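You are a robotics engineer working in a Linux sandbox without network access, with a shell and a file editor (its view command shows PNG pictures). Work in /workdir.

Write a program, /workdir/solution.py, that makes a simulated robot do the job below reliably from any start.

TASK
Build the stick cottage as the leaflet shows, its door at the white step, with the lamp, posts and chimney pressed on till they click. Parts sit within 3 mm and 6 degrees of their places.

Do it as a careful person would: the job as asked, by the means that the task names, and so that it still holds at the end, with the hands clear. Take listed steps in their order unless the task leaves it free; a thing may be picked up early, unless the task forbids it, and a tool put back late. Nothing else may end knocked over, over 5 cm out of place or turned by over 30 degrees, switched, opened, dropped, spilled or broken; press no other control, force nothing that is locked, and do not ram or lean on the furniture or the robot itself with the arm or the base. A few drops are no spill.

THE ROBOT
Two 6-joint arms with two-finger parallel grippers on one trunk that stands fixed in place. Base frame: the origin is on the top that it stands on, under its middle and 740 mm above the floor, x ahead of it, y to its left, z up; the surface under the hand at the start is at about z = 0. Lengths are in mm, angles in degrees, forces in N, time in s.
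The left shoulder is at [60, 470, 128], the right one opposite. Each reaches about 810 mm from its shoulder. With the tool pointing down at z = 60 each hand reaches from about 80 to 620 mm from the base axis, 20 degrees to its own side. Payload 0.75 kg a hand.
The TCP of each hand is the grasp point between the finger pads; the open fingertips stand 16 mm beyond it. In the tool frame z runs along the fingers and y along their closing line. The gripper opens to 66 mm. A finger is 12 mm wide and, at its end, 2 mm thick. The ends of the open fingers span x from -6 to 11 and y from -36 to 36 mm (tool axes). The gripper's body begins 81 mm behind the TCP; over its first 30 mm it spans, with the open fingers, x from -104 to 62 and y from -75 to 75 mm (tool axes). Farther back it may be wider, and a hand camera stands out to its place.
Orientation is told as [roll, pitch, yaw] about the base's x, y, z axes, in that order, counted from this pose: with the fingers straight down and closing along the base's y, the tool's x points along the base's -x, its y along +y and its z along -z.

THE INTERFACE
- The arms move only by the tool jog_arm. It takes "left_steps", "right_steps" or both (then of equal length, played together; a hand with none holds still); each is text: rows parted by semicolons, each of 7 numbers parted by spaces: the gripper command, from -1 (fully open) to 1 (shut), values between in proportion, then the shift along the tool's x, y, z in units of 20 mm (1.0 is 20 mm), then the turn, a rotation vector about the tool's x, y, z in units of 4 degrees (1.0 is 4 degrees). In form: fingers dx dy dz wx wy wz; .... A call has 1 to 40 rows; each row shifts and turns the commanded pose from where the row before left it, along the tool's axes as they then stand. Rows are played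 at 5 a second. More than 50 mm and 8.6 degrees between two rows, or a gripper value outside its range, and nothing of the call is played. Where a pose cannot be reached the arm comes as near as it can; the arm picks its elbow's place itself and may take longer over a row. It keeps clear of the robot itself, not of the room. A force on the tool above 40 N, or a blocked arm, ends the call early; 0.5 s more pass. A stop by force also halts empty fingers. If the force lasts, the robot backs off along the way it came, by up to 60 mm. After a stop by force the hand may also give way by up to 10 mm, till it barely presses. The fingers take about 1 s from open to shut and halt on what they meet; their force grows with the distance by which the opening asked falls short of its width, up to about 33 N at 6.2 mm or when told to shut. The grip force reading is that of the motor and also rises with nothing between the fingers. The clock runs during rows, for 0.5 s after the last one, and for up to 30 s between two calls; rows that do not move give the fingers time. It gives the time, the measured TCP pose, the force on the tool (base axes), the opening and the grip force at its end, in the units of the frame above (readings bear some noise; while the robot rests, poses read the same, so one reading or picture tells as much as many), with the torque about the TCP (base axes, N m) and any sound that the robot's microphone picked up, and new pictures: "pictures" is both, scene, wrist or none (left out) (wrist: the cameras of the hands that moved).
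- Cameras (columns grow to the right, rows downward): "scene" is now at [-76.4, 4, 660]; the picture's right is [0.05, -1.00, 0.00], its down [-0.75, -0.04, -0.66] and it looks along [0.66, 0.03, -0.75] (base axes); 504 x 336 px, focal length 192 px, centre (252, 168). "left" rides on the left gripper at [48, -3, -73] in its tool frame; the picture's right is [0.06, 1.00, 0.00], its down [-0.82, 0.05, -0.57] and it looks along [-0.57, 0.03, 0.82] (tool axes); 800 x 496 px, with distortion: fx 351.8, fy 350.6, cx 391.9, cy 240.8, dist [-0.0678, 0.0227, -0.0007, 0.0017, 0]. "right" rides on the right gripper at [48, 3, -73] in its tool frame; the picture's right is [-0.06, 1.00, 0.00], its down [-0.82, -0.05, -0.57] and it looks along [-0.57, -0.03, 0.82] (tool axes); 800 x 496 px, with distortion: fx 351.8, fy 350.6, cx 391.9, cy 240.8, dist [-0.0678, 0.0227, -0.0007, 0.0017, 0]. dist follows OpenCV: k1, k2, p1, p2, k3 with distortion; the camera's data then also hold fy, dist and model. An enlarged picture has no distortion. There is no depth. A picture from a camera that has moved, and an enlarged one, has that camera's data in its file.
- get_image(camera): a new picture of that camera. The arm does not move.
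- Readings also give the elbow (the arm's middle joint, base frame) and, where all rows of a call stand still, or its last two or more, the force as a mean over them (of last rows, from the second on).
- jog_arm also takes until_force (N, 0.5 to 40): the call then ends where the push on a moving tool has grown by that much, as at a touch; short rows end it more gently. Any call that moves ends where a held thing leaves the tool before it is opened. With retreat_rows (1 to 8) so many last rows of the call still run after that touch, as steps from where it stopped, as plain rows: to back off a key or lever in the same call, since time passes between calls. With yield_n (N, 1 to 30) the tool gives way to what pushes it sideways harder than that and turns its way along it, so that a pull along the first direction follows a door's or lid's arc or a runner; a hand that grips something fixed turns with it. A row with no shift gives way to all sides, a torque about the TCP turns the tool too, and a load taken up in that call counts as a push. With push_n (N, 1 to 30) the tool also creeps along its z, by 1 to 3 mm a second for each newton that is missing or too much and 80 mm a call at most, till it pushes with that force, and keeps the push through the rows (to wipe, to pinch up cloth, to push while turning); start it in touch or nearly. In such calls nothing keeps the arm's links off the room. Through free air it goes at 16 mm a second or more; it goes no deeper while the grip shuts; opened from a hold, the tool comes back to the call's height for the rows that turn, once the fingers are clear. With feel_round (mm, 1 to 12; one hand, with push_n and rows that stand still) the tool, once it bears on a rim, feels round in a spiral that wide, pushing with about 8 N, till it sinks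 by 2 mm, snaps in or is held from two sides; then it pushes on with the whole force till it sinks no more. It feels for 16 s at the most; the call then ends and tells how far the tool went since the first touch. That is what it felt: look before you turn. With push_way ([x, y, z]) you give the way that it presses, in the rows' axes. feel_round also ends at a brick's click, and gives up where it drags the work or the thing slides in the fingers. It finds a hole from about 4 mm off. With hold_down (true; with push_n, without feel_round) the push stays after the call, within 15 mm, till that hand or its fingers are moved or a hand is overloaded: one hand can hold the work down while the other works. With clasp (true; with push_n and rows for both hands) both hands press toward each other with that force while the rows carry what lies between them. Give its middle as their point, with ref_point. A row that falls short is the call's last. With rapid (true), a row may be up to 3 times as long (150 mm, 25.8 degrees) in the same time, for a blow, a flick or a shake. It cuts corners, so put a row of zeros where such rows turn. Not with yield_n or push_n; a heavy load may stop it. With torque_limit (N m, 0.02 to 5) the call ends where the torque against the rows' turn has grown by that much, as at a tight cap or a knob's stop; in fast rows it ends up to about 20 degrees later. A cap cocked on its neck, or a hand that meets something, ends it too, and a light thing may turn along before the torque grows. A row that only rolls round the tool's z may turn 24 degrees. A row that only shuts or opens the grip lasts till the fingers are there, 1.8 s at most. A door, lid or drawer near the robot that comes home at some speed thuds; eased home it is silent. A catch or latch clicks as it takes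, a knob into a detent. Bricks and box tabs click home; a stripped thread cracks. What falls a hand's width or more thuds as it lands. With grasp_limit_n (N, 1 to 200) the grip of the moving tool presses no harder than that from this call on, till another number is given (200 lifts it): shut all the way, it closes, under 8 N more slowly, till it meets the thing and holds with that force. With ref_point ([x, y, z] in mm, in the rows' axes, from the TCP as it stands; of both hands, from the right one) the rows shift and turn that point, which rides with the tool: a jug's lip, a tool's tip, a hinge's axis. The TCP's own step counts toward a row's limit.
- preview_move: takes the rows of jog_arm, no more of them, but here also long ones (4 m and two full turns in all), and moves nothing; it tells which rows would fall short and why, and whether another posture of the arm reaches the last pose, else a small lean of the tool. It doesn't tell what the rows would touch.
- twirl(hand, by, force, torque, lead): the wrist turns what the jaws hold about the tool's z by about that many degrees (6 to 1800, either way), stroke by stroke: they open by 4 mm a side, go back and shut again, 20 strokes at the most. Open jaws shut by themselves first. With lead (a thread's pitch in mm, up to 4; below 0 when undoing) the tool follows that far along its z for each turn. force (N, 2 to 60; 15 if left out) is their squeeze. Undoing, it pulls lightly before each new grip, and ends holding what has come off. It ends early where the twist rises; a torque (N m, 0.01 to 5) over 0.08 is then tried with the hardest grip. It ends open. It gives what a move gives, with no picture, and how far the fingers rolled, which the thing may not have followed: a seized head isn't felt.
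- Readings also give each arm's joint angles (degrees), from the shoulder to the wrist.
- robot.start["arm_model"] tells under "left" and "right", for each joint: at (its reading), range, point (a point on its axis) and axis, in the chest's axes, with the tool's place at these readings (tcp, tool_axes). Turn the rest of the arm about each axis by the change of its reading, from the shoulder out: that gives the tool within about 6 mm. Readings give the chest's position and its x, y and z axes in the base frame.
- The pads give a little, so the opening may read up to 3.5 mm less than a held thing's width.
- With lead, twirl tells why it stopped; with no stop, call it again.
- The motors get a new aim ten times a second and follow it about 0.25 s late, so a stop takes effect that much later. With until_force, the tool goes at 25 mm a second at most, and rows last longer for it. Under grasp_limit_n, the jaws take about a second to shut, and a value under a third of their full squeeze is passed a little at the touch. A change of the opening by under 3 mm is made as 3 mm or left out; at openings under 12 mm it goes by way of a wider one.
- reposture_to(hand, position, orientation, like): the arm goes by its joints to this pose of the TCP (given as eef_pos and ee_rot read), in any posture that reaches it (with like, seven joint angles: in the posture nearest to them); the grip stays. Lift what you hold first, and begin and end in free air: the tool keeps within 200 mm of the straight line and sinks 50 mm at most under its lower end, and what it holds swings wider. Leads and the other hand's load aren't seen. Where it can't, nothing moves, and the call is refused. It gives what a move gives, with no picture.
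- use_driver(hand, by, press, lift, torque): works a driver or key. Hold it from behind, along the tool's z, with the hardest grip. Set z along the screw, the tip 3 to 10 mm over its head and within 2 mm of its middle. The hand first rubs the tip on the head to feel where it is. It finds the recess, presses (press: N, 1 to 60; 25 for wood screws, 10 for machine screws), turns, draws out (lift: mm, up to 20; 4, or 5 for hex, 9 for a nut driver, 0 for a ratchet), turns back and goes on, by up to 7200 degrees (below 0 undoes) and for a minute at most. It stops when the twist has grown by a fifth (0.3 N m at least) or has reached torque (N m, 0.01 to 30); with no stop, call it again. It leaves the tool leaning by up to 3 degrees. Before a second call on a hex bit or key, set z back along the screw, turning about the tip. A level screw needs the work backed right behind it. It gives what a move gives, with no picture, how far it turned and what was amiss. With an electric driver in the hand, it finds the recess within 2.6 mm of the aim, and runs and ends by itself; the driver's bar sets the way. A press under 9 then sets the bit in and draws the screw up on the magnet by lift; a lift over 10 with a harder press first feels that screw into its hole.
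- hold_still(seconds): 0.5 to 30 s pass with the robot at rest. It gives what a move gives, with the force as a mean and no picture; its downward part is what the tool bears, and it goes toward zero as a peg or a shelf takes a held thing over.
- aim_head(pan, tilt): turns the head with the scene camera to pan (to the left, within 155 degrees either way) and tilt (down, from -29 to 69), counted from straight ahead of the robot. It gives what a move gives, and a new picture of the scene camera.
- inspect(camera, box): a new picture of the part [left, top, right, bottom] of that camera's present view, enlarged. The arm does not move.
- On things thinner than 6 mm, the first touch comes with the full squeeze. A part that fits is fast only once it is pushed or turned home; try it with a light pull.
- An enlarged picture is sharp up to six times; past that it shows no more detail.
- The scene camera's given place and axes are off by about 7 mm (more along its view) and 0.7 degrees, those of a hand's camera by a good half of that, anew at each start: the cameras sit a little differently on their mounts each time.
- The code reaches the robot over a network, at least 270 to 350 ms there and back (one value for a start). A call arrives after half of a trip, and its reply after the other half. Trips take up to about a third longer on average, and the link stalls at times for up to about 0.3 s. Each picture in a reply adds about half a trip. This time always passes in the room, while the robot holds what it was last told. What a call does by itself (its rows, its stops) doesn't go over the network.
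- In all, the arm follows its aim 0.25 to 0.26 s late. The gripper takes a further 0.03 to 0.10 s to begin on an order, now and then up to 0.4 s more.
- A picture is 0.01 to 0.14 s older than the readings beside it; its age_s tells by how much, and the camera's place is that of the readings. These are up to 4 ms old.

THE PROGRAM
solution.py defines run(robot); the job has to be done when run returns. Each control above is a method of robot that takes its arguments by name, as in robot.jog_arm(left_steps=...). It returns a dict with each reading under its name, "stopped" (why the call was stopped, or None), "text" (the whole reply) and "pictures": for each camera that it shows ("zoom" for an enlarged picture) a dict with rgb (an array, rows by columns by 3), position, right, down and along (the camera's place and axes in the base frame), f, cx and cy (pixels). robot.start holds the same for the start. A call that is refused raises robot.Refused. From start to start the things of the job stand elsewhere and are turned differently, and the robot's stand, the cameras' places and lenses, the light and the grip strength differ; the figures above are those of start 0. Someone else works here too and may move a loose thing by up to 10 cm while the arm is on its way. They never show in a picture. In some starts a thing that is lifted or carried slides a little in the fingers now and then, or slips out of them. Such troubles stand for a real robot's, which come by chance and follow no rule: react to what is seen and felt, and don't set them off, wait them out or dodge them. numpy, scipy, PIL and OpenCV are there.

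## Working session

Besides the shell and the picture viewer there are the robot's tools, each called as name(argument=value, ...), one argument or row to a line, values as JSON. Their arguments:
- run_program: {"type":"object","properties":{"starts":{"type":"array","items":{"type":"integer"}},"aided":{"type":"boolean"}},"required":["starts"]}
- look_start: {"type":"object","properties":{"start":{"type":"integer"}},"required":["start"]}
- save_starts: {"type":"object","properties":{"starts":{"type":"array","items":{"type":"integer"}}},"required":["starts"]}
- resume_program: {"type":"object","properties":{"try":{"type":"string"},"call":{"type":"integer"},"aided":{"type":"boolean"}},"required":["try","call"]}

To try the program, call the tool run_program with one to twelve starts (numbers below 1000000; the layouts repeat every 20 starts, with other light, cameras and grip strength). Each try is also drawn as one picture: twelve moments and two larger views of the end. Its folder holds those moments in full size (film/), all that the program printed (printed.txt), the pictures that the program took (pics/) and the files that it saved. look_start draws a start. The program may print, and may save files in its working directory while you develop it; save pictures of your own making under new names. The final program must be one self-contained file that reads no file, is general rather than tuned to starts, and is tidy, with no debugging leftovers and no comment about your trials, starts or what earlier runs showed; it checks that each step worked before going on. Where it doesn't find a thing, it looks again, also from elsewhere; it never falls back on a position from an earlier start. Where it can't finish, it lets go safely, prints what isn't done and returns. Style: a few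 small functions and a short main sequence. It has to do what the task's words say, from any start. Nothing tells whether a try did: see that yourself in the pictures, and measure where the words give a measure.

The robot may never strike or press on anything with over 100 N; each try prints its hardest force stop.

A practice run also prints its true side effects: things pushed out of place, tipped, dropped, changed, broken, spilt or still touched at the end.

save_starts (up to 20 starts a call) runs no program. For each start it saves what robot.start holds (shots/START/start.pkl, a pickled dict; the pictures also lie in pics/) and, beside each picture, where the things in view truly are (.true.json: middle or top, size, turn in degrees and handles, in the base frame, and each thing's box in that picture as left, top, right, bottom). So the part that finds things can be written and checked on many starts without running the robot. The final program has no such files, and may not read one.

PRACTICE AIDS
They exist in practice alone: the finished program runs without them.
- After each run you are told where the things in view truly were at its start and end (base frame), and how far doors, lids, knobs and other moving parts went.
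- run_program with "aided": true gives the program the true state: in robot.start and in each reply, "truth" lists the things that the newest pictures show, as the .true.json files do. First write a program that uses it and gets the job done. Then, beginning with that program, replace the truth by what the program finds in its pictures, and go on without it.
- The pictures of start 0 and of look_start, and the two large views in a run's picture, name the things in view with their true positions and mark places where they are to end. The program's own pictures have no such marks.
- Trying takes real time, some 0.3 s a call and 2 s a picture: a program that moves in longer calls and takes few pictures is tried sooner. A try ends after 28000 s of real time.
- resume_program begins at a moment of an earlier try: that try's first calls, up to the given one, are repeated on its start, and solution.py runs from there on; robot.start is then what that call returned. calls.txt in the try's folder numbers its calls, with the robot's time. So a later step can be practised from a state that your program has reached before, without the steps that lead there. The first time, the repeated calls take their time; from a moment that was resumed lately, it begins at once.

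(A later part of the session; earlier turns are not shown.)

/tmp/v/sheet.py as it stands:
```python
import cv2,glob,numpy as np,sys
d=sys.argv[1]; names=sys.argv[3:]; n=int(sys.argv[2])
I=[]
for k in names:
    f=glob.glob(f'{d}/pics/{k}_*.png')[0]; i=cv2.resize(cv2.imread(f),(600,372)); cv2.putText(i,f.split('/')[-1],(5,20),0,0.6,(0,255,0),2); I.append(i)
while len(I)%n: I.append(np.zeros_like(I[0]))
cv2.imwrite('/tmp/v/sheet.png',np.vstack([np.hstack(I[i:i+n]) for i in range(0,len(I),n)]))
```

View /tmp/v/sheet.png

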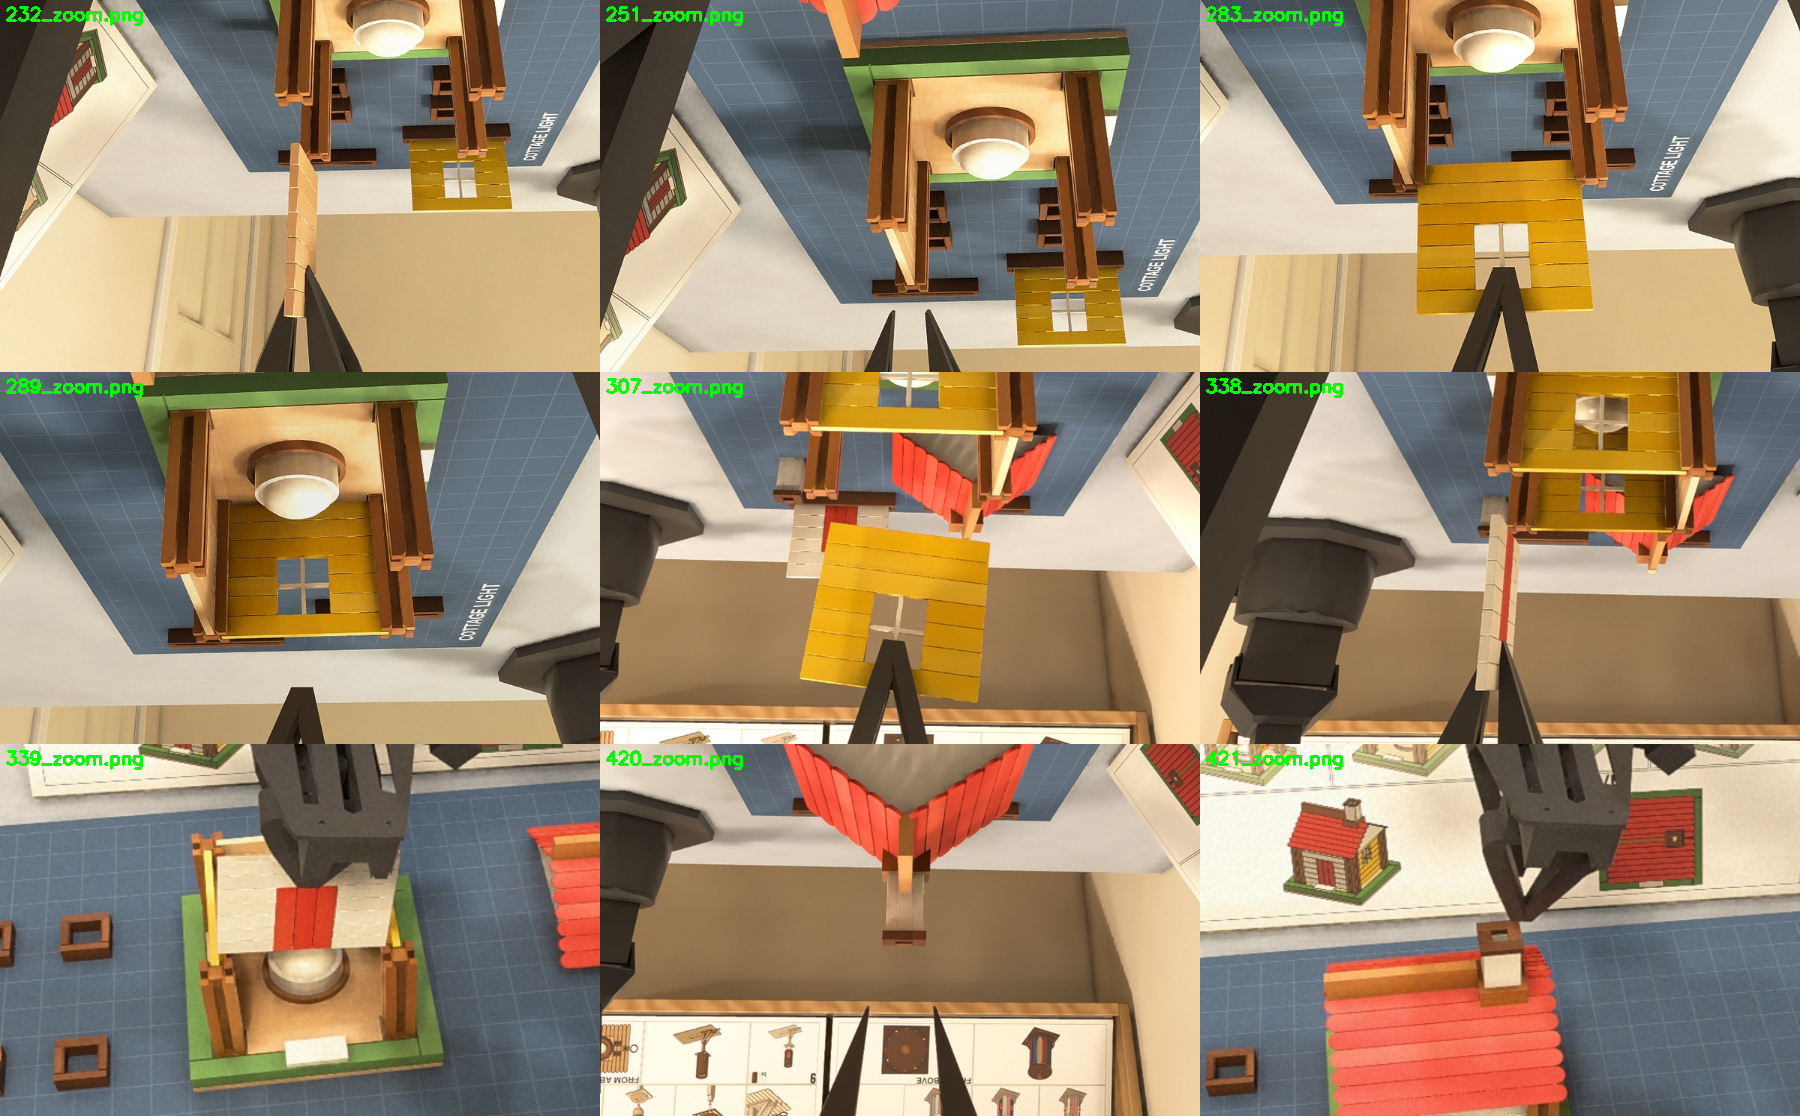

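run_program(
  starts=[5005,5006,5007,5008,5009,5010,5015,61231,73452,84673,95894,106119],
)

```text
start 5005: the program ran to its end; ended at 785 s after 379 calls; force stops 0; side effects: none; picture: runs/062_start5005/film.png
truly, at the start (base frame, mm): cottage plot middle [264.0, -20.0, 29.0], turned -90.0 degrees; plain wall middle [326.0, 285.0, 54.0], turned 0.0 degrees; window wall middle [209.0, 225.0, 54.0], turned 0.0 degrees; window wall middle [326.0, -335.0, 54.0], turned 0.0 degrees; door wall middle [209.0, -335.0, 54.0], turned 0.0 degrees; cottage roof middle [309.0, -215.0, 50.0], turned -90.0 degrees; battery puck lamp middle [174.0, -170.0, 32.0], turned -90.0 degrees; grooved post middle [219.0, 105.0, 59.0], turned -90.0 degrees; grooved post middle [309.0, 105.0, 59.0], turned -90.0 degrees; grooved post middle [219.0, 160.0, 59.0], turned -90.0 degrees; grooved post middle [309.0, 160.0, 59.0], turned -90.0 degrees; chimney stack middle [174.0, -255.0, 34.0], turned -90.0 degrees; blue craft board middle [264.0, -20.0, 16.0], turned -90.0 degrees; stick cottage leaflet middle [546.0, -7.0, 133.0], turned -91.0 degrees
truly, at the end (base frame, mm): cottage plot middle [263.0, -20.0, 29.0], turned -89.0 degrees; plain wall middle [308.0, -19.0, 68.0], turned -89.0 degrees; window wall middle [263.0, 25.0, 68.0], turned 1.0 degrees; window wall middle [264.0, -65.0, 68.0], turned 1.0 degrees; door wall middle [218.0, -21.0, 68.0], turned 91.0 degrees; cottage roof middle [262.0, -20.0, 125.0], turned -89.0 degrees; battery puck lamp middle [263.0, -20.0, 46.0], turned -88.0 degrees; grooved post middle [219.0, -66.0, 63.0], turned -89.0 degrees; grooved post middle [309.0, -64.0, 63.0], turned -88.0 degrees; grooved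 post middle [218.0, 24.0, 63.0], turned -89.0 degrees; grooved post middle [308.0, 26.0, 63.0], turned -89.0 degrees; chimney stack middle [263.0, -51.0, 160.0], turned -89.0 degrees; blue craft board middle [264.0, -20.0, 16.0], turned -90.0 degrees; stick cottage leaflet middle [546.0, -7.0, 133.0], turned -91.0 degrees
Setback with the lamp: it is not where it was. Looking again.

start 5006: the program ran to its end; ended at 755 s after 353 calls; force stops 0; side effects: none; picture: runs/062_start5006/film.png
truly, at the start (base frame, mm): cottage plot middle [364.0, -20.0, 29.0], turned -90.0 degrees; plain wall middle [426.0, 285.0, 54.0], turned 0.0 degrees; window wall middle [309.0, 225.0, 54.0], turned 0.0 degrees; window wall middle [426.0, -335.0, 54.0], turned 0.0 degrees; door wall middle [309.0, -335.0, 54.0], turned 0.0 degrees; cottage roof middle [409.0, -215.0, 50.0], turned -90.0 degrees; battery puck lamp middle [274.0, -170.0, 32.0], turned -90.0 degrees; grooved post middle [319.0, 105.0, 59.0], turned -90.0 degrees; grooved post middle [409.0, 105.0, 59.0], turned -90.0 degrees; grooved post middle [319.0, 160.0, 59.0], turned -90.0 degrees; grooved post middle [409.0, 160.0, 59.0], turned -90.0 degrees; chimney stack middle [274.0, -255.0, 34.0], turned -90.0 degrees; blue craft board middle [364.0, -20.0, 16.0], turned -90.0 degrees; stick cottage leaflet middle [638.0, -30.0, 133.0], turned -93.0 degrees
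truly, at the end (base frame, mm): cottage plot middle [361.0, -12.0, 29.0], turned -89.0 degrees; plain wall middle [405.0, -11.0, 68.0], turned -89.0 degrees; window wall middle [360.0, 33.0, 68.0], turned 1.0 degrees; window wall middle [362.0, -57.0, 68.0], turned 1.0 degrees; door wall middle [316.0, -13.0, 68.0], turned 91.0 degrees; cottage roof middle [361.0, -13.0, 125.0], turned -89.0 degrees; battery puck lamp middle [361.0, -12.0, 46.0], turned -88.0 degrees; grooved post middle [317.0, -58.0, 63.0], turned -88.0 degrees; grooved post middle [407.0, -56.0, 63.0], turned -89.0 degrees; grooved post middle [315.0, 32.0, 63.0], turned -88.0 degrees; grooved post middle [405.0, 34.0, 63.0], turned -89.0 degrees; chimney stack middle [361.0, -44.0, 160.0], turned -88.0 degrees; blue craft board middle [364.0, -20.0, 16.0], turned -90.0 degrees; stick cottage leaflet middle [638.0, -30.0, 133.0], turned -93.0 degrees

start 5007: the program ran to its end; ended at 704 s after 352 calls; force stops 0; side effects: none; picture: runs/062_start5007/film.png
truly, at the start (base frame, mm): cottage plot middle [264.0, 30.0, 29.0], turned -90.0 degrees; plain wall middle [326.0, 335.0, 54.0], turned 0.0 degrees; window wall middle [209.0, 275.0, 54.0], turned 0.0 degrees; window wall middle [326.0, -285.0, 54.0], turned 0.0 degrees; door wall middle [209.0, -285.0, 54.0], turned 0.0 degrees; cottage roof middle [309.0, -165.0, 50.0], turned -90.0 degrees; battery puck lamp middle [174.0, -120.0, 32.0], turned -90.0 degrees; grooved post middle [219.0, 155.0, 59.0], turned -90.0 degrees; grooved post middle [309.0, 155.0, 59.0], turned -90.0 degrees; grooved post middle [219.0, 210.0, 59.0], turned -90.0 degrees; grooved post middle [309.0, 210.0, 59.0], turned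 -90.0 degrees; chimney stack middle [174.0, -205.0, 34.0], turned -90.0 degrees; blue craft board middle [264.0, 30.0, 16.0], turned -90.0 degrees; stick cottage leaflet middle [537.0, 3.0, 133.0], turned -88.0 degrees
truly, at the end (base frame, mm): cottage plot middle [262.0, 36.0, 29.0], turned -90.0 degrees; plain wall middle [307.0, 36.0, 68.0], turned 90.0 degrees; window wall middle [263.0, 81.0, 68.0], turned 0.0 degrees; window wall middle [262.0, -9.0, 68.0], turned 0.0 degrees; door wall middle [217.0, 35.0, 68.0], turned 90.0 degrees; cottage roof middle [261.0, 35.0, 125.0], turned -91.0 degrees; battery puck lamp middle [262.0, 36.0, 46.0], turned -90.0 degrees; grooved post middle [217.0, -9.0, 63.0], turned -89.0 degrees; grooved post middle [307.0, -9.0, 63.0], turned -90.0 degrees; grooved post middle [217.0, 81.0, 63.0], turned -90.0 degrees; grooved post middle [307.0, 81.0, 63.0], turned -91.0 degrees; chimney stack middle [261.0, 4.0, 160.0], turned -90.0 degrees; blue craft board middle [264.0, 30.0, 16.0], turned -90.0 degrees; stick cottage leaflet middle [537.0, 3.0, 133.0], turned -88.0 degrees

start 5008: the program ran to its end; ended at 702 s after 352 calls; force stops 0; side effects: none; picture: runs/062_start5008/film.png
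truly, at the start (base frame, mm): cottage plot middle [264.0, -20.0, 29.0], turned -90.0 degrees; plain wall middle [326.0, 285.0, 54.0], turned 0.0 degrees; window wall middle [209.0, 225.0, 54.0], turned 0.0 degrees; window wall middle [326.0, -335.0, 54.0], turned 0.0 degrees; door wall middle [209.0, -335.0, 54.0], turned 0.0 degrees; cottage roof middle [309.0, -215.0, 50.0], turned -90.0 degrees; battery puck lamp middle [174.0, -170.0, 32.0], turned -90.0 degrees; grooved post middle [219.0, 105.0, 59.0], turned -90.0 degrees; grooved post middle [309.0, 105.0, 59.0], turned -90.0 degrees; grooved post middle [219.0, 160.0, 59.0], turned -90.0 degrees; grooved post middle [309.0, 160.0, 59.0], turned -90.0 degrees; chimney stack middle [174.0, -255.0, 34.0], turned -90.0 degrees; blue craft board middle [264.0, -20.0, 16.0], turned -90.0 degrees; stick cottage leaflet middle [548.0, 1.0, 133.0], turned -89.0 degrees
truly, at the end (base frame, mm): cottage plot middle [265.0, -18.0, 29.0], turned -90.0 degrees; plain wall middle [310.0, -18.0, 68.0], turned -90.0 degrees; window wall middle [265.0, 27.0, 68.0], turned 0.0 degrees; window wall middle [265.0, -63.0, 68.0], turned 0.0 degrees; door wall middle [220.0, -18.0, 68.0], turned 90.0 degrees; cottage roof middle [266.0, -19.0, 125.0], turned -90.0 degrees; battery puck lamp middle [265.0, -18.0, 46.0], turned -90.0 degrees; grooved post middle [220.0, -63.0, 63.0], turned -89.0 degrees; grooved post middle [310.0, -63.0, 63.0], turned -90.0 degrees; grooved post middle [220.0, 27.0, 63.0], turned -90.0 degrees; grooved post middle [310.0, 27.0, 63.0], turned -90.0 degrees; chimney stack middle [266.0, -50.0, 160.0], turned -91.0 degrees; blue craft board middle [264.0, -20.0, 16.0], turned -90.0 degrees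; stick cottage leaflet middle [548.0, 1.0, 133.0], turned -89.0 degrees

start 5009: the program ran to its end; ended at 674 s after 318 calls; force stops 0; side effects: none; picture: runs/062_start5009/film.png
truly, at the start (base frame, mm): cottage plot middle [314.0, 80.0, 29.0], turned -90.0 degrees; plain wall middle [376.0, 385.0, 54.0], turned 0.0 degrees; window wall middle [259.0, 325.0, 54.0], turned 0.0 degrees; window wall middle [376.0, -235.0, 54.0], turned 0.0 degrees; door wall middle [259.0, -235.0, 54.0], turned 0.0 degrees; cottage roof middle [359.0, -115.0, 50.0], turned -90.0 degrees; battery puck lamp middle [224.0, -70.0, 32.0], turned -90.0 degrees; grooved post middle [269.0, 205.0, 59.0], turned -90.0 degrees; grooved post middle [359.0, 205.0, 59.0], turned -90.0 degrees; grooved post middle [269.0, 260.0, 59.0], turned -90.0 degrees; grooved post middle [359.0, 260.0, 59.0], turned -90.0 degrees; chimney stack middle [224.0, -155.0, 34.0], turned -90.0 degrees; blue craft board middle [314.0, 80.0, 16.0], turned -90.0 degrees; stick cottage leaflet middle [589.0, 80.0, 133.0], turned -90.0 degrees
truly, at the end (base frame, mm): cottage plot middle [309.0, 80.0, 29.0], turned -90.0 degrees; plain wall middle [354.0, 80.0, 68.0], turned 90.0 degrees; window wall middle [309.0, 125.0, 68.0], turned 0.0 degrees; window wall middle [309.0, 35.0, 68.0], turned 0.0 degrees; door wall middle [259.0, -235.0, 54.0], turned 0.0 degrees; cottage roof middle [306.0, -157.0, 50.0], turned -88.0 degrees; battery puck lamp middle [309.0, 80.0, 46.0], turned -90.0 degrees; grooved post middle [263.0, 36.0, 63.0], turned -89.0 degrees; grooved post middle [353.0, 35.0, 63.0], turned -90.0 degrees; grooved post middle [264.0, 126.0, 63.0], turned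 -90.0 degrees; grooved post middle [354.0, 125.0, 63.0], turned -91.0 degrees; chimney stack middle [224.0, -155.0, 34.0], turned -90.0 degrees; blue craft board middle [314.0, 80.0, 16.0], turned -90.0 degrees; stick cottage leaflet middle [589.0, 80.0, 133.0], turned -90.0 degrees
Setback with the door wall: it is not where it was. Looking again.
Setback with the door wall: it is not where it was. Looking again.
Setback with the door wall: it is not where it was. Looking again.
Setback with the door wall: it is not where it was. Looking again.
Setback with the door wall: it is not where it was. Looking again.
Stopped at the door wall: it could not be put in place. Not built in: door wall, roof, chimney

start 5010: the program ran to its end; ended at 857 s after 401 calls; force stops 0; side effects: none; picture: runs/062_start5010/film.png
truly, at the start (base frame, mm): cottage plot middle [314.0, -20.0, 29.0], turned -90.0 degrees; plain wall middle [376.0, 285.0, 54.0], turned 0.0 degrees; window wall middle [259.0, 225.0, 54.0], turned 0.0 degrees; window wall middle [376.0, -335.0, 54.0], turned 0.0 degrees; door wall middle [259.0, -335.0, 54.0], turned 0.0 degrees; cottage roof middle [359.0, -215.0, 50.0], turned -90.0 degrees; battery puck lamp middle [224.0, -170.0, 32.0], turned -90.0 degrees; grooved post middle [269.0, 105.0, 59.0], turned -90.0 degrees; grooved post middle [359.0, 105.0, 59.0], turned -90.0 degrees; grooved post middle [269.0, 160.0, 59.0], turned -90.0 degrees; grooved post middle [359.0, 160.0, 59.0], turned -90.0 degrees; chimney stack middle [224.0, -255.0, 34.0], turned -90.0 degrees; blue craft board middle [314.0, -20.0, 16.0], turned -90.0 degrees; stick cottage leaflet middle [595.0, -9.0, 133.0], turned -92.0 degrees
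truly, at the end (base frame, mm): cottage plot middle [313.0, -18.0, 29.0], turned -89.0 degrees; plain wall middle [357.0, -17.0, 68.0], turned -89.0 degrees; window wall middle [312.0, 28.0, 68.0], turned 1.0 degrees; window wall middle [313.0, -63.0, 68.0], turned 1.0 degrees; door wall middle [268.0, -18.0, 68.0], turned 91.0 degrees; cottage roof middle [313.0, -19.0, 125.0], turned -89.0 degrees; battery puck lamp middle [313.0, -18.0, 46.0], turned -89.0 degrees; grooved post middle [268.0, -63.0, 63.0], turned -88.0 degrees; grooved post middle [358.0, -62.0, 63.0], turned -88.0 degrees; grooved post middle [267.0, 27.0, 63.0], turned -90.0 degrees; grooved post middle [357.0, 28.0, 63.0], turned -90.0 degrees; chimney stack middle [313.0, -50.0, 160.0], turned -88.0 degrees; blue craft board middle [314.0, -20.0, 16.0], turned -90.0 degrees; stick cottage leaflet middle [595.0, -9.0, 133.0], turned -92.0 degrees

start 5015: the program ran to its end; ended at 739 s after 376 calls; force stops 0; side effects: none; picture: runs/062_start5015/film.png
truly, at the start (base frame, mm): cottage plot middle [214.0, -20.0, 29.0], turned -90.0 degrees; plain wall middle [276.0, 285.0, 54.0], turned 0.0 degrees; window wall middle [159.0, 225.0, 54.0], turned 0.0 degrees; window wall middle [276.0, -335.0, 54.0], turned 0.0 degrees; door wall middle [159.0, -335.0, 54.0], turned 0.0 degrees; cottage roof middle [259.0, -215.0, 50.0], turned -90.0 degrees; battery puck lamp middle [124.0, -170.0, 32.0], turned -90.0 degrees; grooved post middle [169.0, 105.0, 59.0], turned -90.0 degrees; grooved post middle [259.0, 105.0, 59.0], turned -90.0 degrees; grooved post middle [169.0, 160.0, 59.0], turned -90.0 degrees; grooved post middle [259.0, 160.0, 59.0], turned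 -90.0 degrees; chimney stack middle [124.0, -255.0, 34.0], turned -90.0 degrees; blue craft board middle [214.0, -20.0, 16.0], turned -90.0 degrees; stick cottage leaflet middle [490.0, -65.0, 133.0], turned -92.0 degrees
truly, at the end (base frame, mm): cottage plot middle [213.0, -15.0, 29.0], turned -90.0 degrees; plain wall middle [258.0, -15.0, 68.0], turned -89.0 degrees; window wall middle [212.0, 29.0, 68.0], turned 0.0 degrees; window wall middle [213.0, -60.0, 68.0], turned 0.0 degrees; door wall middle [168.0, -15.0, 68.0], turned 91.0 degrees; cottage roof middle [213.0, -15.0, 125.0], turned -90.0 degrees; battery puck lamp middle [213.0, -15.0, 46.0], turned -90.0 degrees; grooved post middle [168.0, -61.0, 63.0], turned -89.0 degrees; grooved post middle [258.0, -60.0, 63.0], turned -90.0 degrees; grooved post middle [168.0, 29.0, 63.0], turned -89.0 degrees; grooved post middle [258.0, 30.0, 63.0], turned -91.0 degrees; chimney stack middle [213.0, -46.0, 160.0], turned -90.0 degrees; blue craft board middle [214.0, -20.0, 16.0], turned -90.0 degrees; stick cottage leaflet middle [490.0, -65.0, 133.0], turned -92.0 degrees

start 61231: the program ran to its end; ended at 682 s after 348 calls; force stops 0; side effects: none; picture: runs/062_start61231/film.png
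truly, at the start (base frame, mm): cottage plot middle [364.0, 30.0, 29.0], turned -90.0 degrees; plain wall middle [426.0, 335.0, 54.0], turned 0.0 degrees; window wall middle [309.0, 275.0, 54.0], turned 0.0 degrees; window wall middle [426.0, -285.0, 54.0], turned 0.0 degrees; door wall middle [309.0, -285.0, 54.0], turned 0.0 degrees; cottage roof middle [409.0, -165.0, 50.0], turned -90.0 degrees; battery puck lamp middle [274.0, -120.0, 32.0], turned -90.0 degrees; grooved post middle [319.0, 155.0, 59.0], turned -90.0 degrees; grooved post middle [409.0, 155.0, 59.0], turned -90.0 degrees; grooved post middle [319.0, 210.0, 59.0], turned -90.0 degrees; grooved post middle [409.0, 210.0, 59.0], turned -90.0 degrees; chimney stack middle [274.0, -205.0, 34.0], turned -90.0 degrees; blue craft board middle [364.0, 30.0, 16.0], turned -90.0 degrees; stick cottage leaflet middle [641.0, 65.0, 133.0], turned -86.0 degrees
truly, at the end (base frame, mm): cottage plot middle [361.0, 34.0, 29.0], turned -90.0 degrees; plain wall middle [406.0, 34.0, 68.0], turned -90.0 degrees; window wall middle [361.0, 79.0, 68.0], turned -1.0 degrees; window wall middle [360.0, -11.0, 68.0], turned -1.0 degrees; door wall middle [316.0, 34.0, 68.0], turned 89.0 degrees; cottage roof middle [360.0, 34.0, 125.0], turned -91.0 degrees; battery puck lamp middle [361.0, 34.0, 46.0], turned -90.0 degrees; grooved post middle [316.0, -11.0, 63.0], turned -90.0 degrees; grooved post middle [406.0, -11.0, 63.0], turned -89.0 degrees; grooved post middle [316.0, 79.0, 63.0], turned -90.0 degrees; grooved post middle [406.0, 79.0, 63.0], turned -91.0 degrees; chimney stack middle [360.0, 3.0, 160.0], turned -91.0 degrees; blue craft board middle [364.0, 30.0, 16.0], turned -90.0 degrees; stick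 cottage leaflet middle [641.0, 65.0, 133.0], turned -86.0 degrees

start 73452: the program ran to its end; ended at 730 s after 365 calls; force stops 0; side effects: none; picture: runs/062_start73452/film.png
truly, at the start (base frame, mm): cottage plot middle [367.0, 64.0, 29.0], turned -89.0 degrees; plain wall middle [422.0, 371.0, 54.0], turned 1.0 degrees; window wall middle [306.0, 308.0, 54.0], turned 1.0 degrees; window wall middle [437.0, -249.0, 54.0], turned 1.0 degrees; door wall middle [320.0, -252.0, 54.0], turned 1.0 degrees; cottage roof middle [417.0, -129.0, 50.0], turned -89.0 degrees; battery puck lamp middle [281.0, -88.0, 32.0], turned -89.0 degrees; grooved post middle [319.0, 188.0, 59.0], turned -89.0 degrees; grooved post middle [409.0, 191.0, 59.0], turned -89.0 degrees; grooved post middle [318.0, 243.0, 59.0], turned -89.0 degrees; grooved post middle [408.0, 246.0, 59.0], turned -89.0 degrees; chimney stack middle [283.0, -173.0, 34.0], turned -89.0 degrees; blue craft board middle [367.0, 64.0, 16.0], turned -89.0 degrees; stick cottage leaflet middle [646.0, 58.0, 133.0], turned -89.0 degrees
truly, at the end (base frame, mm): cottage plot middle [362.0, 62.0, 29.0], turned -89.0 degrees; plain wall middle [408.0, 63.0, 68.0], turned -88.0 degrees; window wall middle [361.0, 107.0, 68.0], turned 1.0 degrees; window wall middle [363.0, 17.0, 68.0], turned 1.0 degrees; door wall middle [317.0, 61.0, 68.0], turned 91.0 degrees; cottage roof middle [364.0, 62.0, 125.0], turned -88.0 degrees; battery puck lamp middle [362.0, 62.0, 46.0], turned -88.0 degrees; grooved post middle [319.0, 16.0, 63.0], turned -88.0 degrees; grooved post middle [409.0, 18.0, 63.0], turned -88.0 degrees; grooved post middle [316.0, 106.0, 63.0], turned -88.0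 degrees; grooved post middle [406.0, 108.0, 63.0], turned -89.0 degrees; chimney stack middle [365.0, 31.0, 160.0], turned -90.0 degrees; blue craft board middle [367.0, 64.0, 16.0], turned -89.0 degrees; stick cottage leaflet middle [646.0, 58.0, 133.0], turned -89.0 degrees

start 84673: the program ran to its end; ended at 835 s after 401 calls; force stops 0; side effects: none; picture: runs/062_start84673/film.png
truly, at the start (base frame, mm): cottage plot middle [364.0, 80.0, 29.0], turned -90.0 degrees; plain wall middle [426.0, 385.0, 54.0], turned 0.0 degrees; window wall middle [309.0, 325.0, 54.0], turned 0.0 degrees; window wall middle [426.0, -235.0, 54.0], turned 0.0 degrees; door wall middle [309.0, -235.0, 54.0], turned 0.0 degrees; cottage roof middle [409.0, -115.0, 50.0], turned -90.0 degrees; battery puck lamp middle [274.0, -70.0, 32.0], turned -90.0 degrees; grooved post middle [319.0, 205.0, 59.0], turned -90.0 degrees; grooved post middle [409.0, 205.0, 59.0], turned -90.0 degrees; grooved post middle [319.0, 260.0, 59.0], turned -90.0 degrees; grooved post middle [409.0, 260.0, 59.0], turned -90.0 degrees; chimney stack middle [274.0, -155.0, 34.0], turned -90.0 degrees; blue craft board middle [364.0, 80.0, 16.0], turned -90.0 degrees; stick cottage leaflet middle [646.0, 179.0, 133.0], turned -89.0 degrees
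truly, at the end (base frame, mm): cottage plot middle [364.0, 81.0, 29.0], turned -91.0 degrees; plain wall middle [409.0, 81.0, 68.0], turned 89.0 degrees; window wall middle [365.0, 126.0, 68.0], turned 0.0 degrees; window wall middle [364.0, 35.0, 68.0], turned 0.0 degrees; door wall middle [319.0, 81.0, 68.0], turned 89.0 degrees; cottage roof middle [363.0, 79.0, 125.0], turned -91.0 degrees; battery puck lamp middle [364.0, 81.0, 46.0], turned -90.0 degrees; grooved post middle [319.0, 36.0, 63.0], turned -91.0 degrees; grooved post middle [409.0, 35.0, 63.0], turned -89.0 degrees; grooved post middle [320.0, 126.0, 63.0], turned -90.0 degrees; grooved post middle [410.0, 125.0, 63.0], turned -91.0 degrees; chimney stack middle [363.0, 48.0, 160.0], turned -90.0 degrees; blue craft board middle [364.0, 80.0, 16.0], turned -90.0 degrees; stick cottage leaflet middle [646.0, 179.0, 133.0], turned -89.0 degrees
All parts are at their places, but only 4 of the 6 clicks were heard to hold.

start 95894: the program ran to its end; ended at 779 s after 372 calls; force stops 0; side effects: none; picture: runs/062_start95894/film.png
truly, at the start (base frame, mm): cottage plot middle [314.0, 30.0, 29.0], turned -90.0 degrees; plain wall middle [376.0, 335.0, 54.0], turned 0.0 degrees; window wall middle [259.0, 275.0, 54.0], turned 0.0 degrees; window wall middle [376.0, -285.0, 54.0], turned 0.0 degrees; door wall middle [259.0, -285.0, 54.0], turned 0.0 degrees; cottage roof middle [359.0, -165.0, 50.0], turned -90.0 degrees; battery puck lamp middle [224.0, -120.0, 32.0], turned -90.0 degrees; grooved post middle [269.0, 155.0, 59.0], turned -90.0 degrees; grooved post middle [359.0, 155.0, 59.0], turned -90.0 degrees; grooved post middle [269.0, 210.0, 59.0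], turned -90.0 degrees; grooved post middle [359.0, 210.0, 59.0], turned -90.0 degrees; chimney stack middle [224.0, -205.0, 34.0], turned -90.0 degrees; blue craft board middle [314.0, 30.0, 16.0], turned -90.0 degrees; stick cottage leaflet middle [599.0, 37.0, 133.0], turned -90.0 degrees
truly, at the end (base frame, mm): cottage plot middle [309.0, 36.0, 29.0], turned -89.0 degrees; plain wall middle [354.0, 37.0, 68.0], turned 91.0 degrees; window wall middle [308.0, 80.0, 68.0], turned 1.0 degrees; window wall middle [310.0, -10.0, 68.0], turned 1.0 degrees; door wall middle [264.0, 35.0, 68.0], turned 91.0 degrees; cottage roof middle [310.0, 36.0, 125.0], turned -89.0 degrees; battery puck lamp middle [309.0, 36.0, 46.0], turned -88.0 degrees; grooved post middle [265.0, -10.0, 63.0], turned -89.0 degrees; grooved post middle [355.0, -9.0, 63.0], turned -89.0 degrees; grooved post middle [264.0, 80.0, 63.0], turned -89.0 degrees; grooved post middle [354.0, 81.0, 63.0], turned -90.0 degrees; chimney stack middle [311.0, 5.0, 160.0], turned -89.0 degrees; blue craft board middle [314.0, 30.0, 16.0], turned -90.0 degrees; stick cottage leaflet middle [599.0, 37.0, 133.0], turned -90.0 degrees

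start 106119: the program ran to its end; ended at 695 s after 355 calls; force stops 0; side effects: none; picture: runs/062_start106119/film.png
truly, at the start (base frame, mm): cottage plot middle [216.0, 39.0, 29.0], turned -89.0 degrees; plain wall middle [275.0, 345.0, 54.0], turned 1.0 degrees; window wall middle [158.0, 283.0, 54.0], turned 1.0 degrees; window wall middle [281.0, -275.0, 54.0], turned 1.0 degrees; door wall middle [164.0, -277.0, 54.0], turned 1.0 degrees; cottage roof middle [263.0, -156.0, 50.0], turned -89.0 degrees; battery puck lamp middle [127.0, -112.0, 32.0], turned -89.0 degrees; grooved post middle [169.0, 164.0, 59.0], turned -89.0 degrees; grooved post middle [259.0, 164.0, 59.0], turned -89.0 degrees; grooved post middle [169.0, 219.0, 59.0], turned -89.0 degrees; grooved post middle [259.0, 219.0, 59.0], turned -89.0 degrees; chimney stack middle [128.0, -197.0, 34.0], turned -89.0 degrees; stick cottage leaflet middle [495.0, 14.0, 133.0], turned -88.0 degrees; blue craft board middle [216.0, 39.0, 16.0], turned -89.0 degrees
truly, at the end (base frame, mm): cottage plot middle [212.0, 41.0, 29.0], turned -90.0 degrees; plain wall middle [257.0, 41.0, 68.0], turned -89.0 degrees; window wall middle [211.0, 86.0, 68.0], turned 0.0 degrees; window wall middle [213.0, -4.0, 68.0], turned 0.0 degrees; door wall middle [167.0, 41.0, 68.0], turned 91.0 degrees; cottage roof middle [211.0, 40.0, 125.0], turned -90.0 degrees; battery puck lamp middle [212.0, 41.0, 46.0], turned -89.0 degrees; grooved post middle [167.0, -4.0, 63.0], turned -89.0 degrees; grooved post middle [257.0, -3.0, 63.0], turned -90.0 degrees; grooved post middle [167.0, 86.0, 63.0], turned -89.0 degrees; grooved post middle [257.0, 87.0, 63.0], turned -90.0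 degrees; chimney stack middle [211.0, 9.0, 160.0], turned -90.0 degrees; blue craft board middle [216.0, 39.0, 16.0], turned -89.0 degrees; stick cottage leaflet middle [495.0, 14.0, 133.0], turned -88.0 degrees
```

```bash
cd /workdir; ls runs/062_start5009/pics/*.png | sed 's/.*\///' | tail -32 | tr '\n' ' '; tail -62 runs/062_start5009/calls.txt | tr '\n' ';'
```

```text
290_zoom.png 293_right.png 294_zoom.png 295_zoom.png 299_right.png 300_zoom.png 301_zoom.png 304_right.png 308_right.png 312_right.png 313_zoom.png 314_right.png 317_right.png 321_right.png 325_right.png 326_zoom.png 327_right.png 330_right.png 334_right.png 338_right.png 339_zoom.png 340_right.png 343_right.png 347_right.png 351_right.png 352_zoom.png 353_right.png 356_right.png 359_right.png 364_right.png 365_zoom.png 366_right.png 257 520.4 s inspect;258 520.9 s inspect;259 524.6 s jog_arm;260 528.7 s jog_arm;261 529.1 s get_image;262 533.8 s jog_arm;263 536.3 s jog_arm;264 536.7 s get_image;265 538.8 s jog_arm;266 544.7 s jog_arm;267 547.2 s jog_arm;268 547.5 s get_image;269 548.1 s inspect;270 548.7 s get_image;271 555.3 s jog_arm;272 561.0 s jog_arm;273 561.3 s get_image;274 565.9 s jog_arm;275 568.2 s jog_arm;276 568.5 s get_image;277 570.5 s jog_arm;278 576.3 s jog_arm;279 578.8 s jog_arm;280 579.3 s get_image;281 579.9 s inspect;282 580.5 s get_image;283 587.2 s jog_arm;284 592.9 s jog_arm;285 593.2 s get_image;286 597.8 s jog_arm;287 600.1 s jog_arm;288 600.5 s get_image;289 602.5 s jog_arm;290 608.2 s jog_arm;291 610.3 s jog_arm;292 610.6 s get_image;293 611.3 s inspect;294 611.8 s get_image;295 618.4 s jog_arm;296 624.1 s jog_arm;297 624.4 s get_image;298 629.0 s jog_arm;299 631.3 s jog_arm;300 631.7 s get_image;301 633.6 s jog_arm;302 639.2 s jog_arm;303 641.7 s jog_arm;304 642.1 s get_image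;305 642.7 s inspect;306 643.3 s get_image;307 648.9 s jog_arm;308 654.5 s jog_arm;309 654.9 s get_image;310 659.4 s jog_arm;311 661.7 s jog_arm;312 662.0 s get_image;313 664.0 s jog_arm;314 669.9 s jog_arm;315 671.7 s jog_arm;316 672.1 s get_image;317 672.7 s inspect;318 673.3 s get_image;
```

View /workdir/runs/062_start5009/film.png

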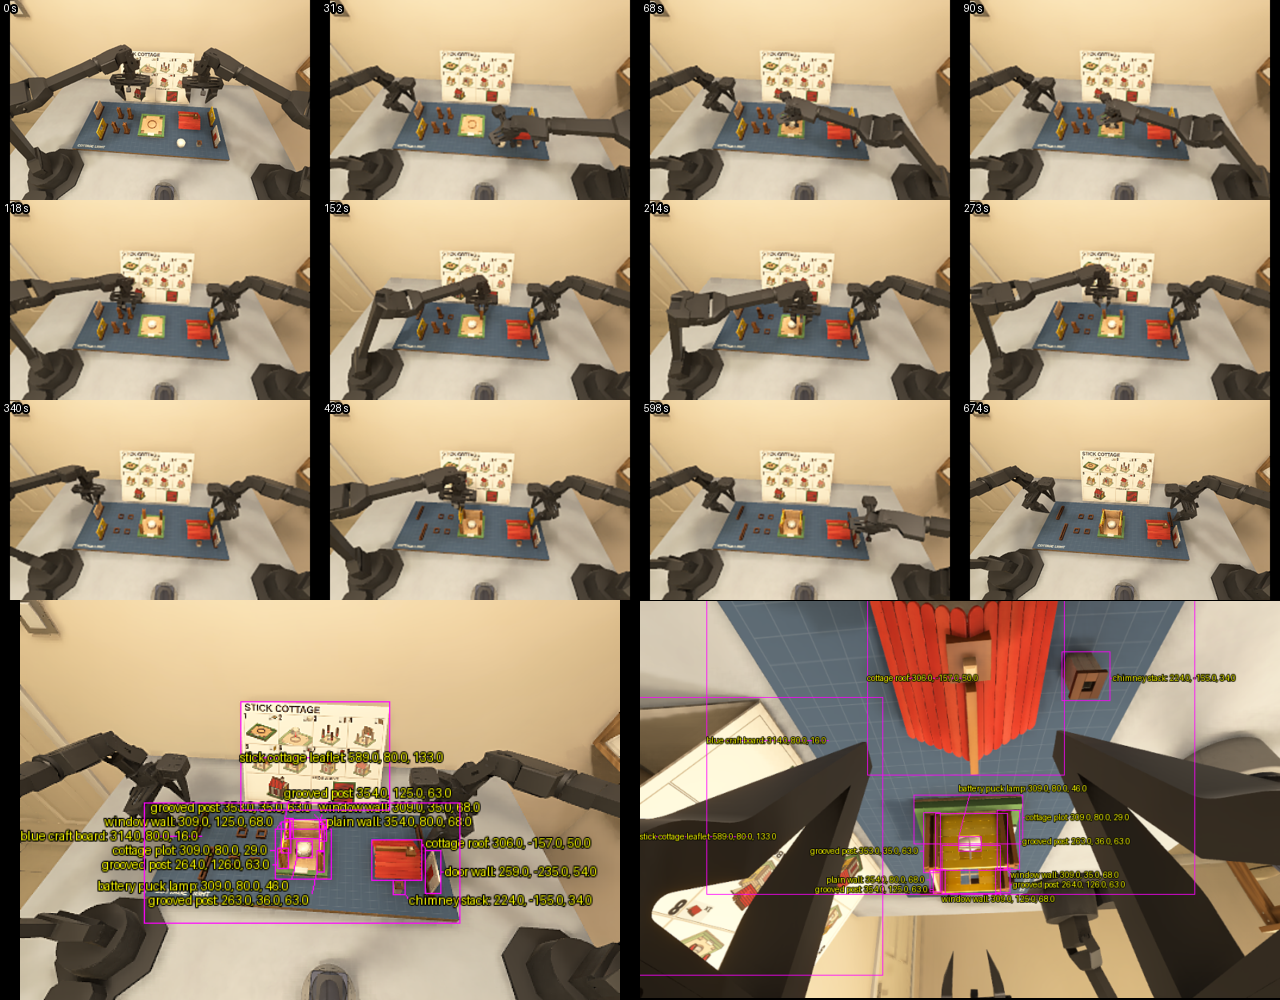

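```bash
cd /workdir; ./py /tmp/v/sheet.py runs/062_start5009 3 304 308 312 313 314 317
```

```text
(no output)
```

View /tmp/v/sheet.png

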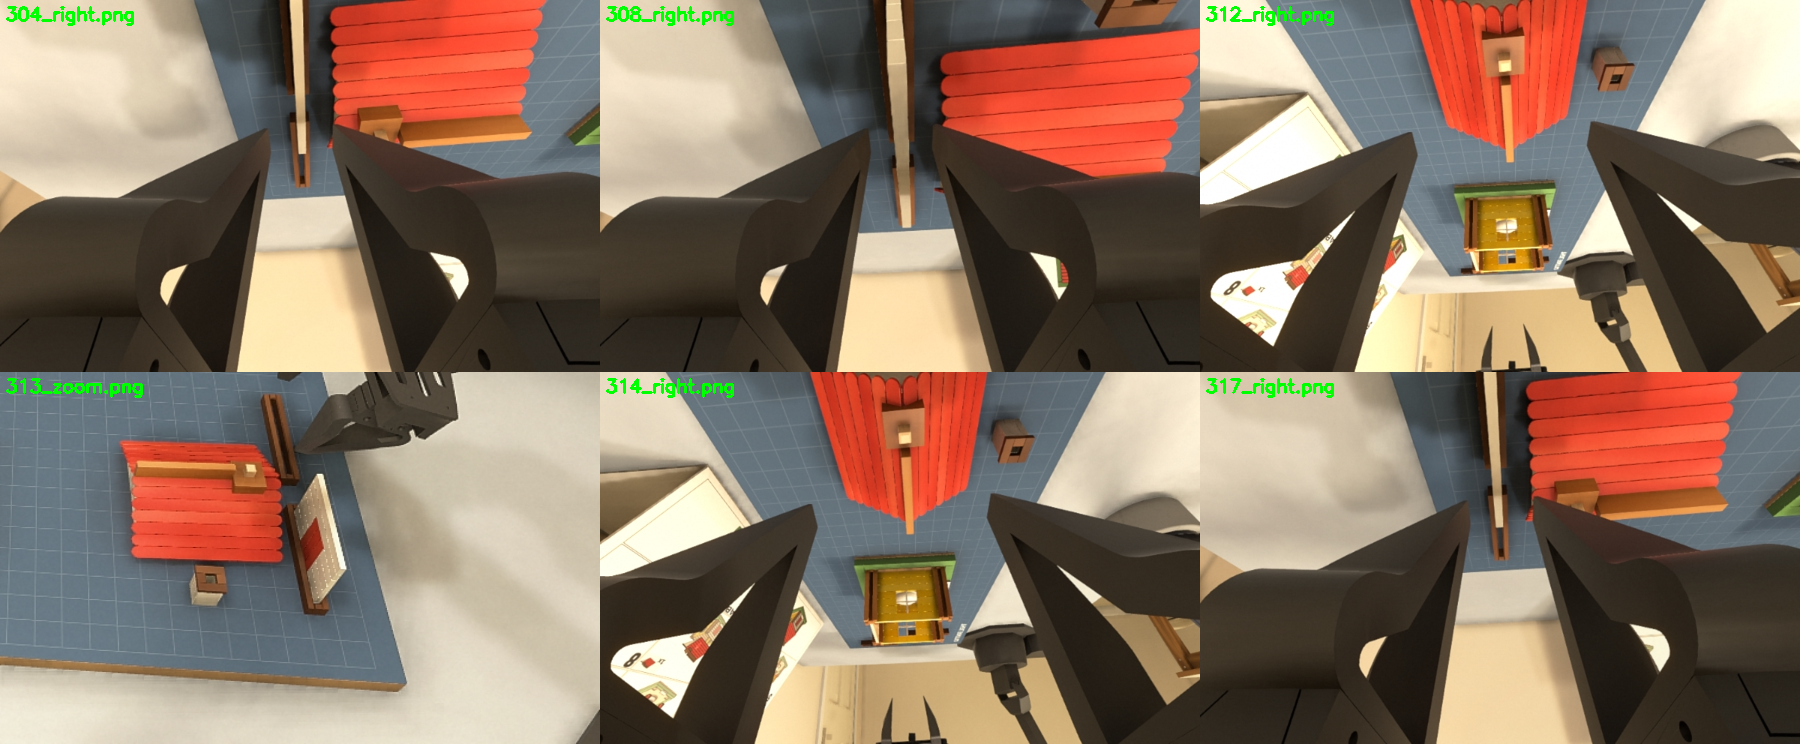

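```bash
cd /workdir; cat lg; sed -i "/save_state(site/d" dev/p6_job.py; ./mk; grep -c dbg solution.py
```

```text
#!/bin/bash
# condensed log
python3 - "$@" <<'P'
import sys,re
for d in sys.argv[1:]:
    print('#####',d); n=0; m=0; out=''
    for l in open(f'/workdir/runs/{d}/printed.txt'):
        l=re.sub(r'\s+',' ',l).replace('[ ','[').strip()
        if l.startswith('by reading'): n+=1; continue
        if l.startswith('by sight'): m+=1; continue
        if l.startswith('plot'):
            if float(l.split()[-1])<0.6: out+=' {'+l+'}'
            continue
        if l.startswith('held change'):
            v=[float(x) for x in re.findall(r'-?\d+\.\d*',l)]
            if max(map(abs,v[:6]))>1.8 or v[6]<0.55: out+=' {'+l+'}'
            continue
        if n: out+=f' <{n}/{m}>'; n=m=0
        l=re.sub(r'-?\d+\.\d+',lambda x:x.group() if l.startswith(('seen','FINAL','held','plot')) and ']' not in l[x.end():] else f'{float(x.group()):.1f}',l)
        if l.startswith('====='): print(out); out=l[6:]+':'; continue
        if l.startswith('seen'): out+=' seen'+l.split(']')[1]; continue
        if l.startswith(('at grasp','in by','STATE','held [','ends')) : continue
        if l.startswith(('press','ease')):
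            v=[float(x) for x in re.findall(r'-?\d+\.\d*',l)]
            out+=' p'+l.split()[1]+(f'({v[0]:.1f},{v[1]:.1f},{v[2]:.1f})' if max(map(abs,v[:3]))>2 else ''); continue
        if l.startswith('!!'): out+=' !'+re.sub(r"!! \S+ (None )?|\['heard: |'\] w.*",'',l); continue
        if l.startswith('down'):
            if 'wall' in out[:20]: out+=' '+' '.join(l.split()[:4])+']'
            continue
        if l.startswith(('in [','STIRRED')): out+=' '+' '.join(l.split()[:4])+']'; continue
        if l.startswith('FINAL'): out+=' FINAL '+l[l.index('['):]; continue
        out+=' | '+(l[:200] if not l.startswith('held') else l.split(']')[1])
    print(out)
P
35
```

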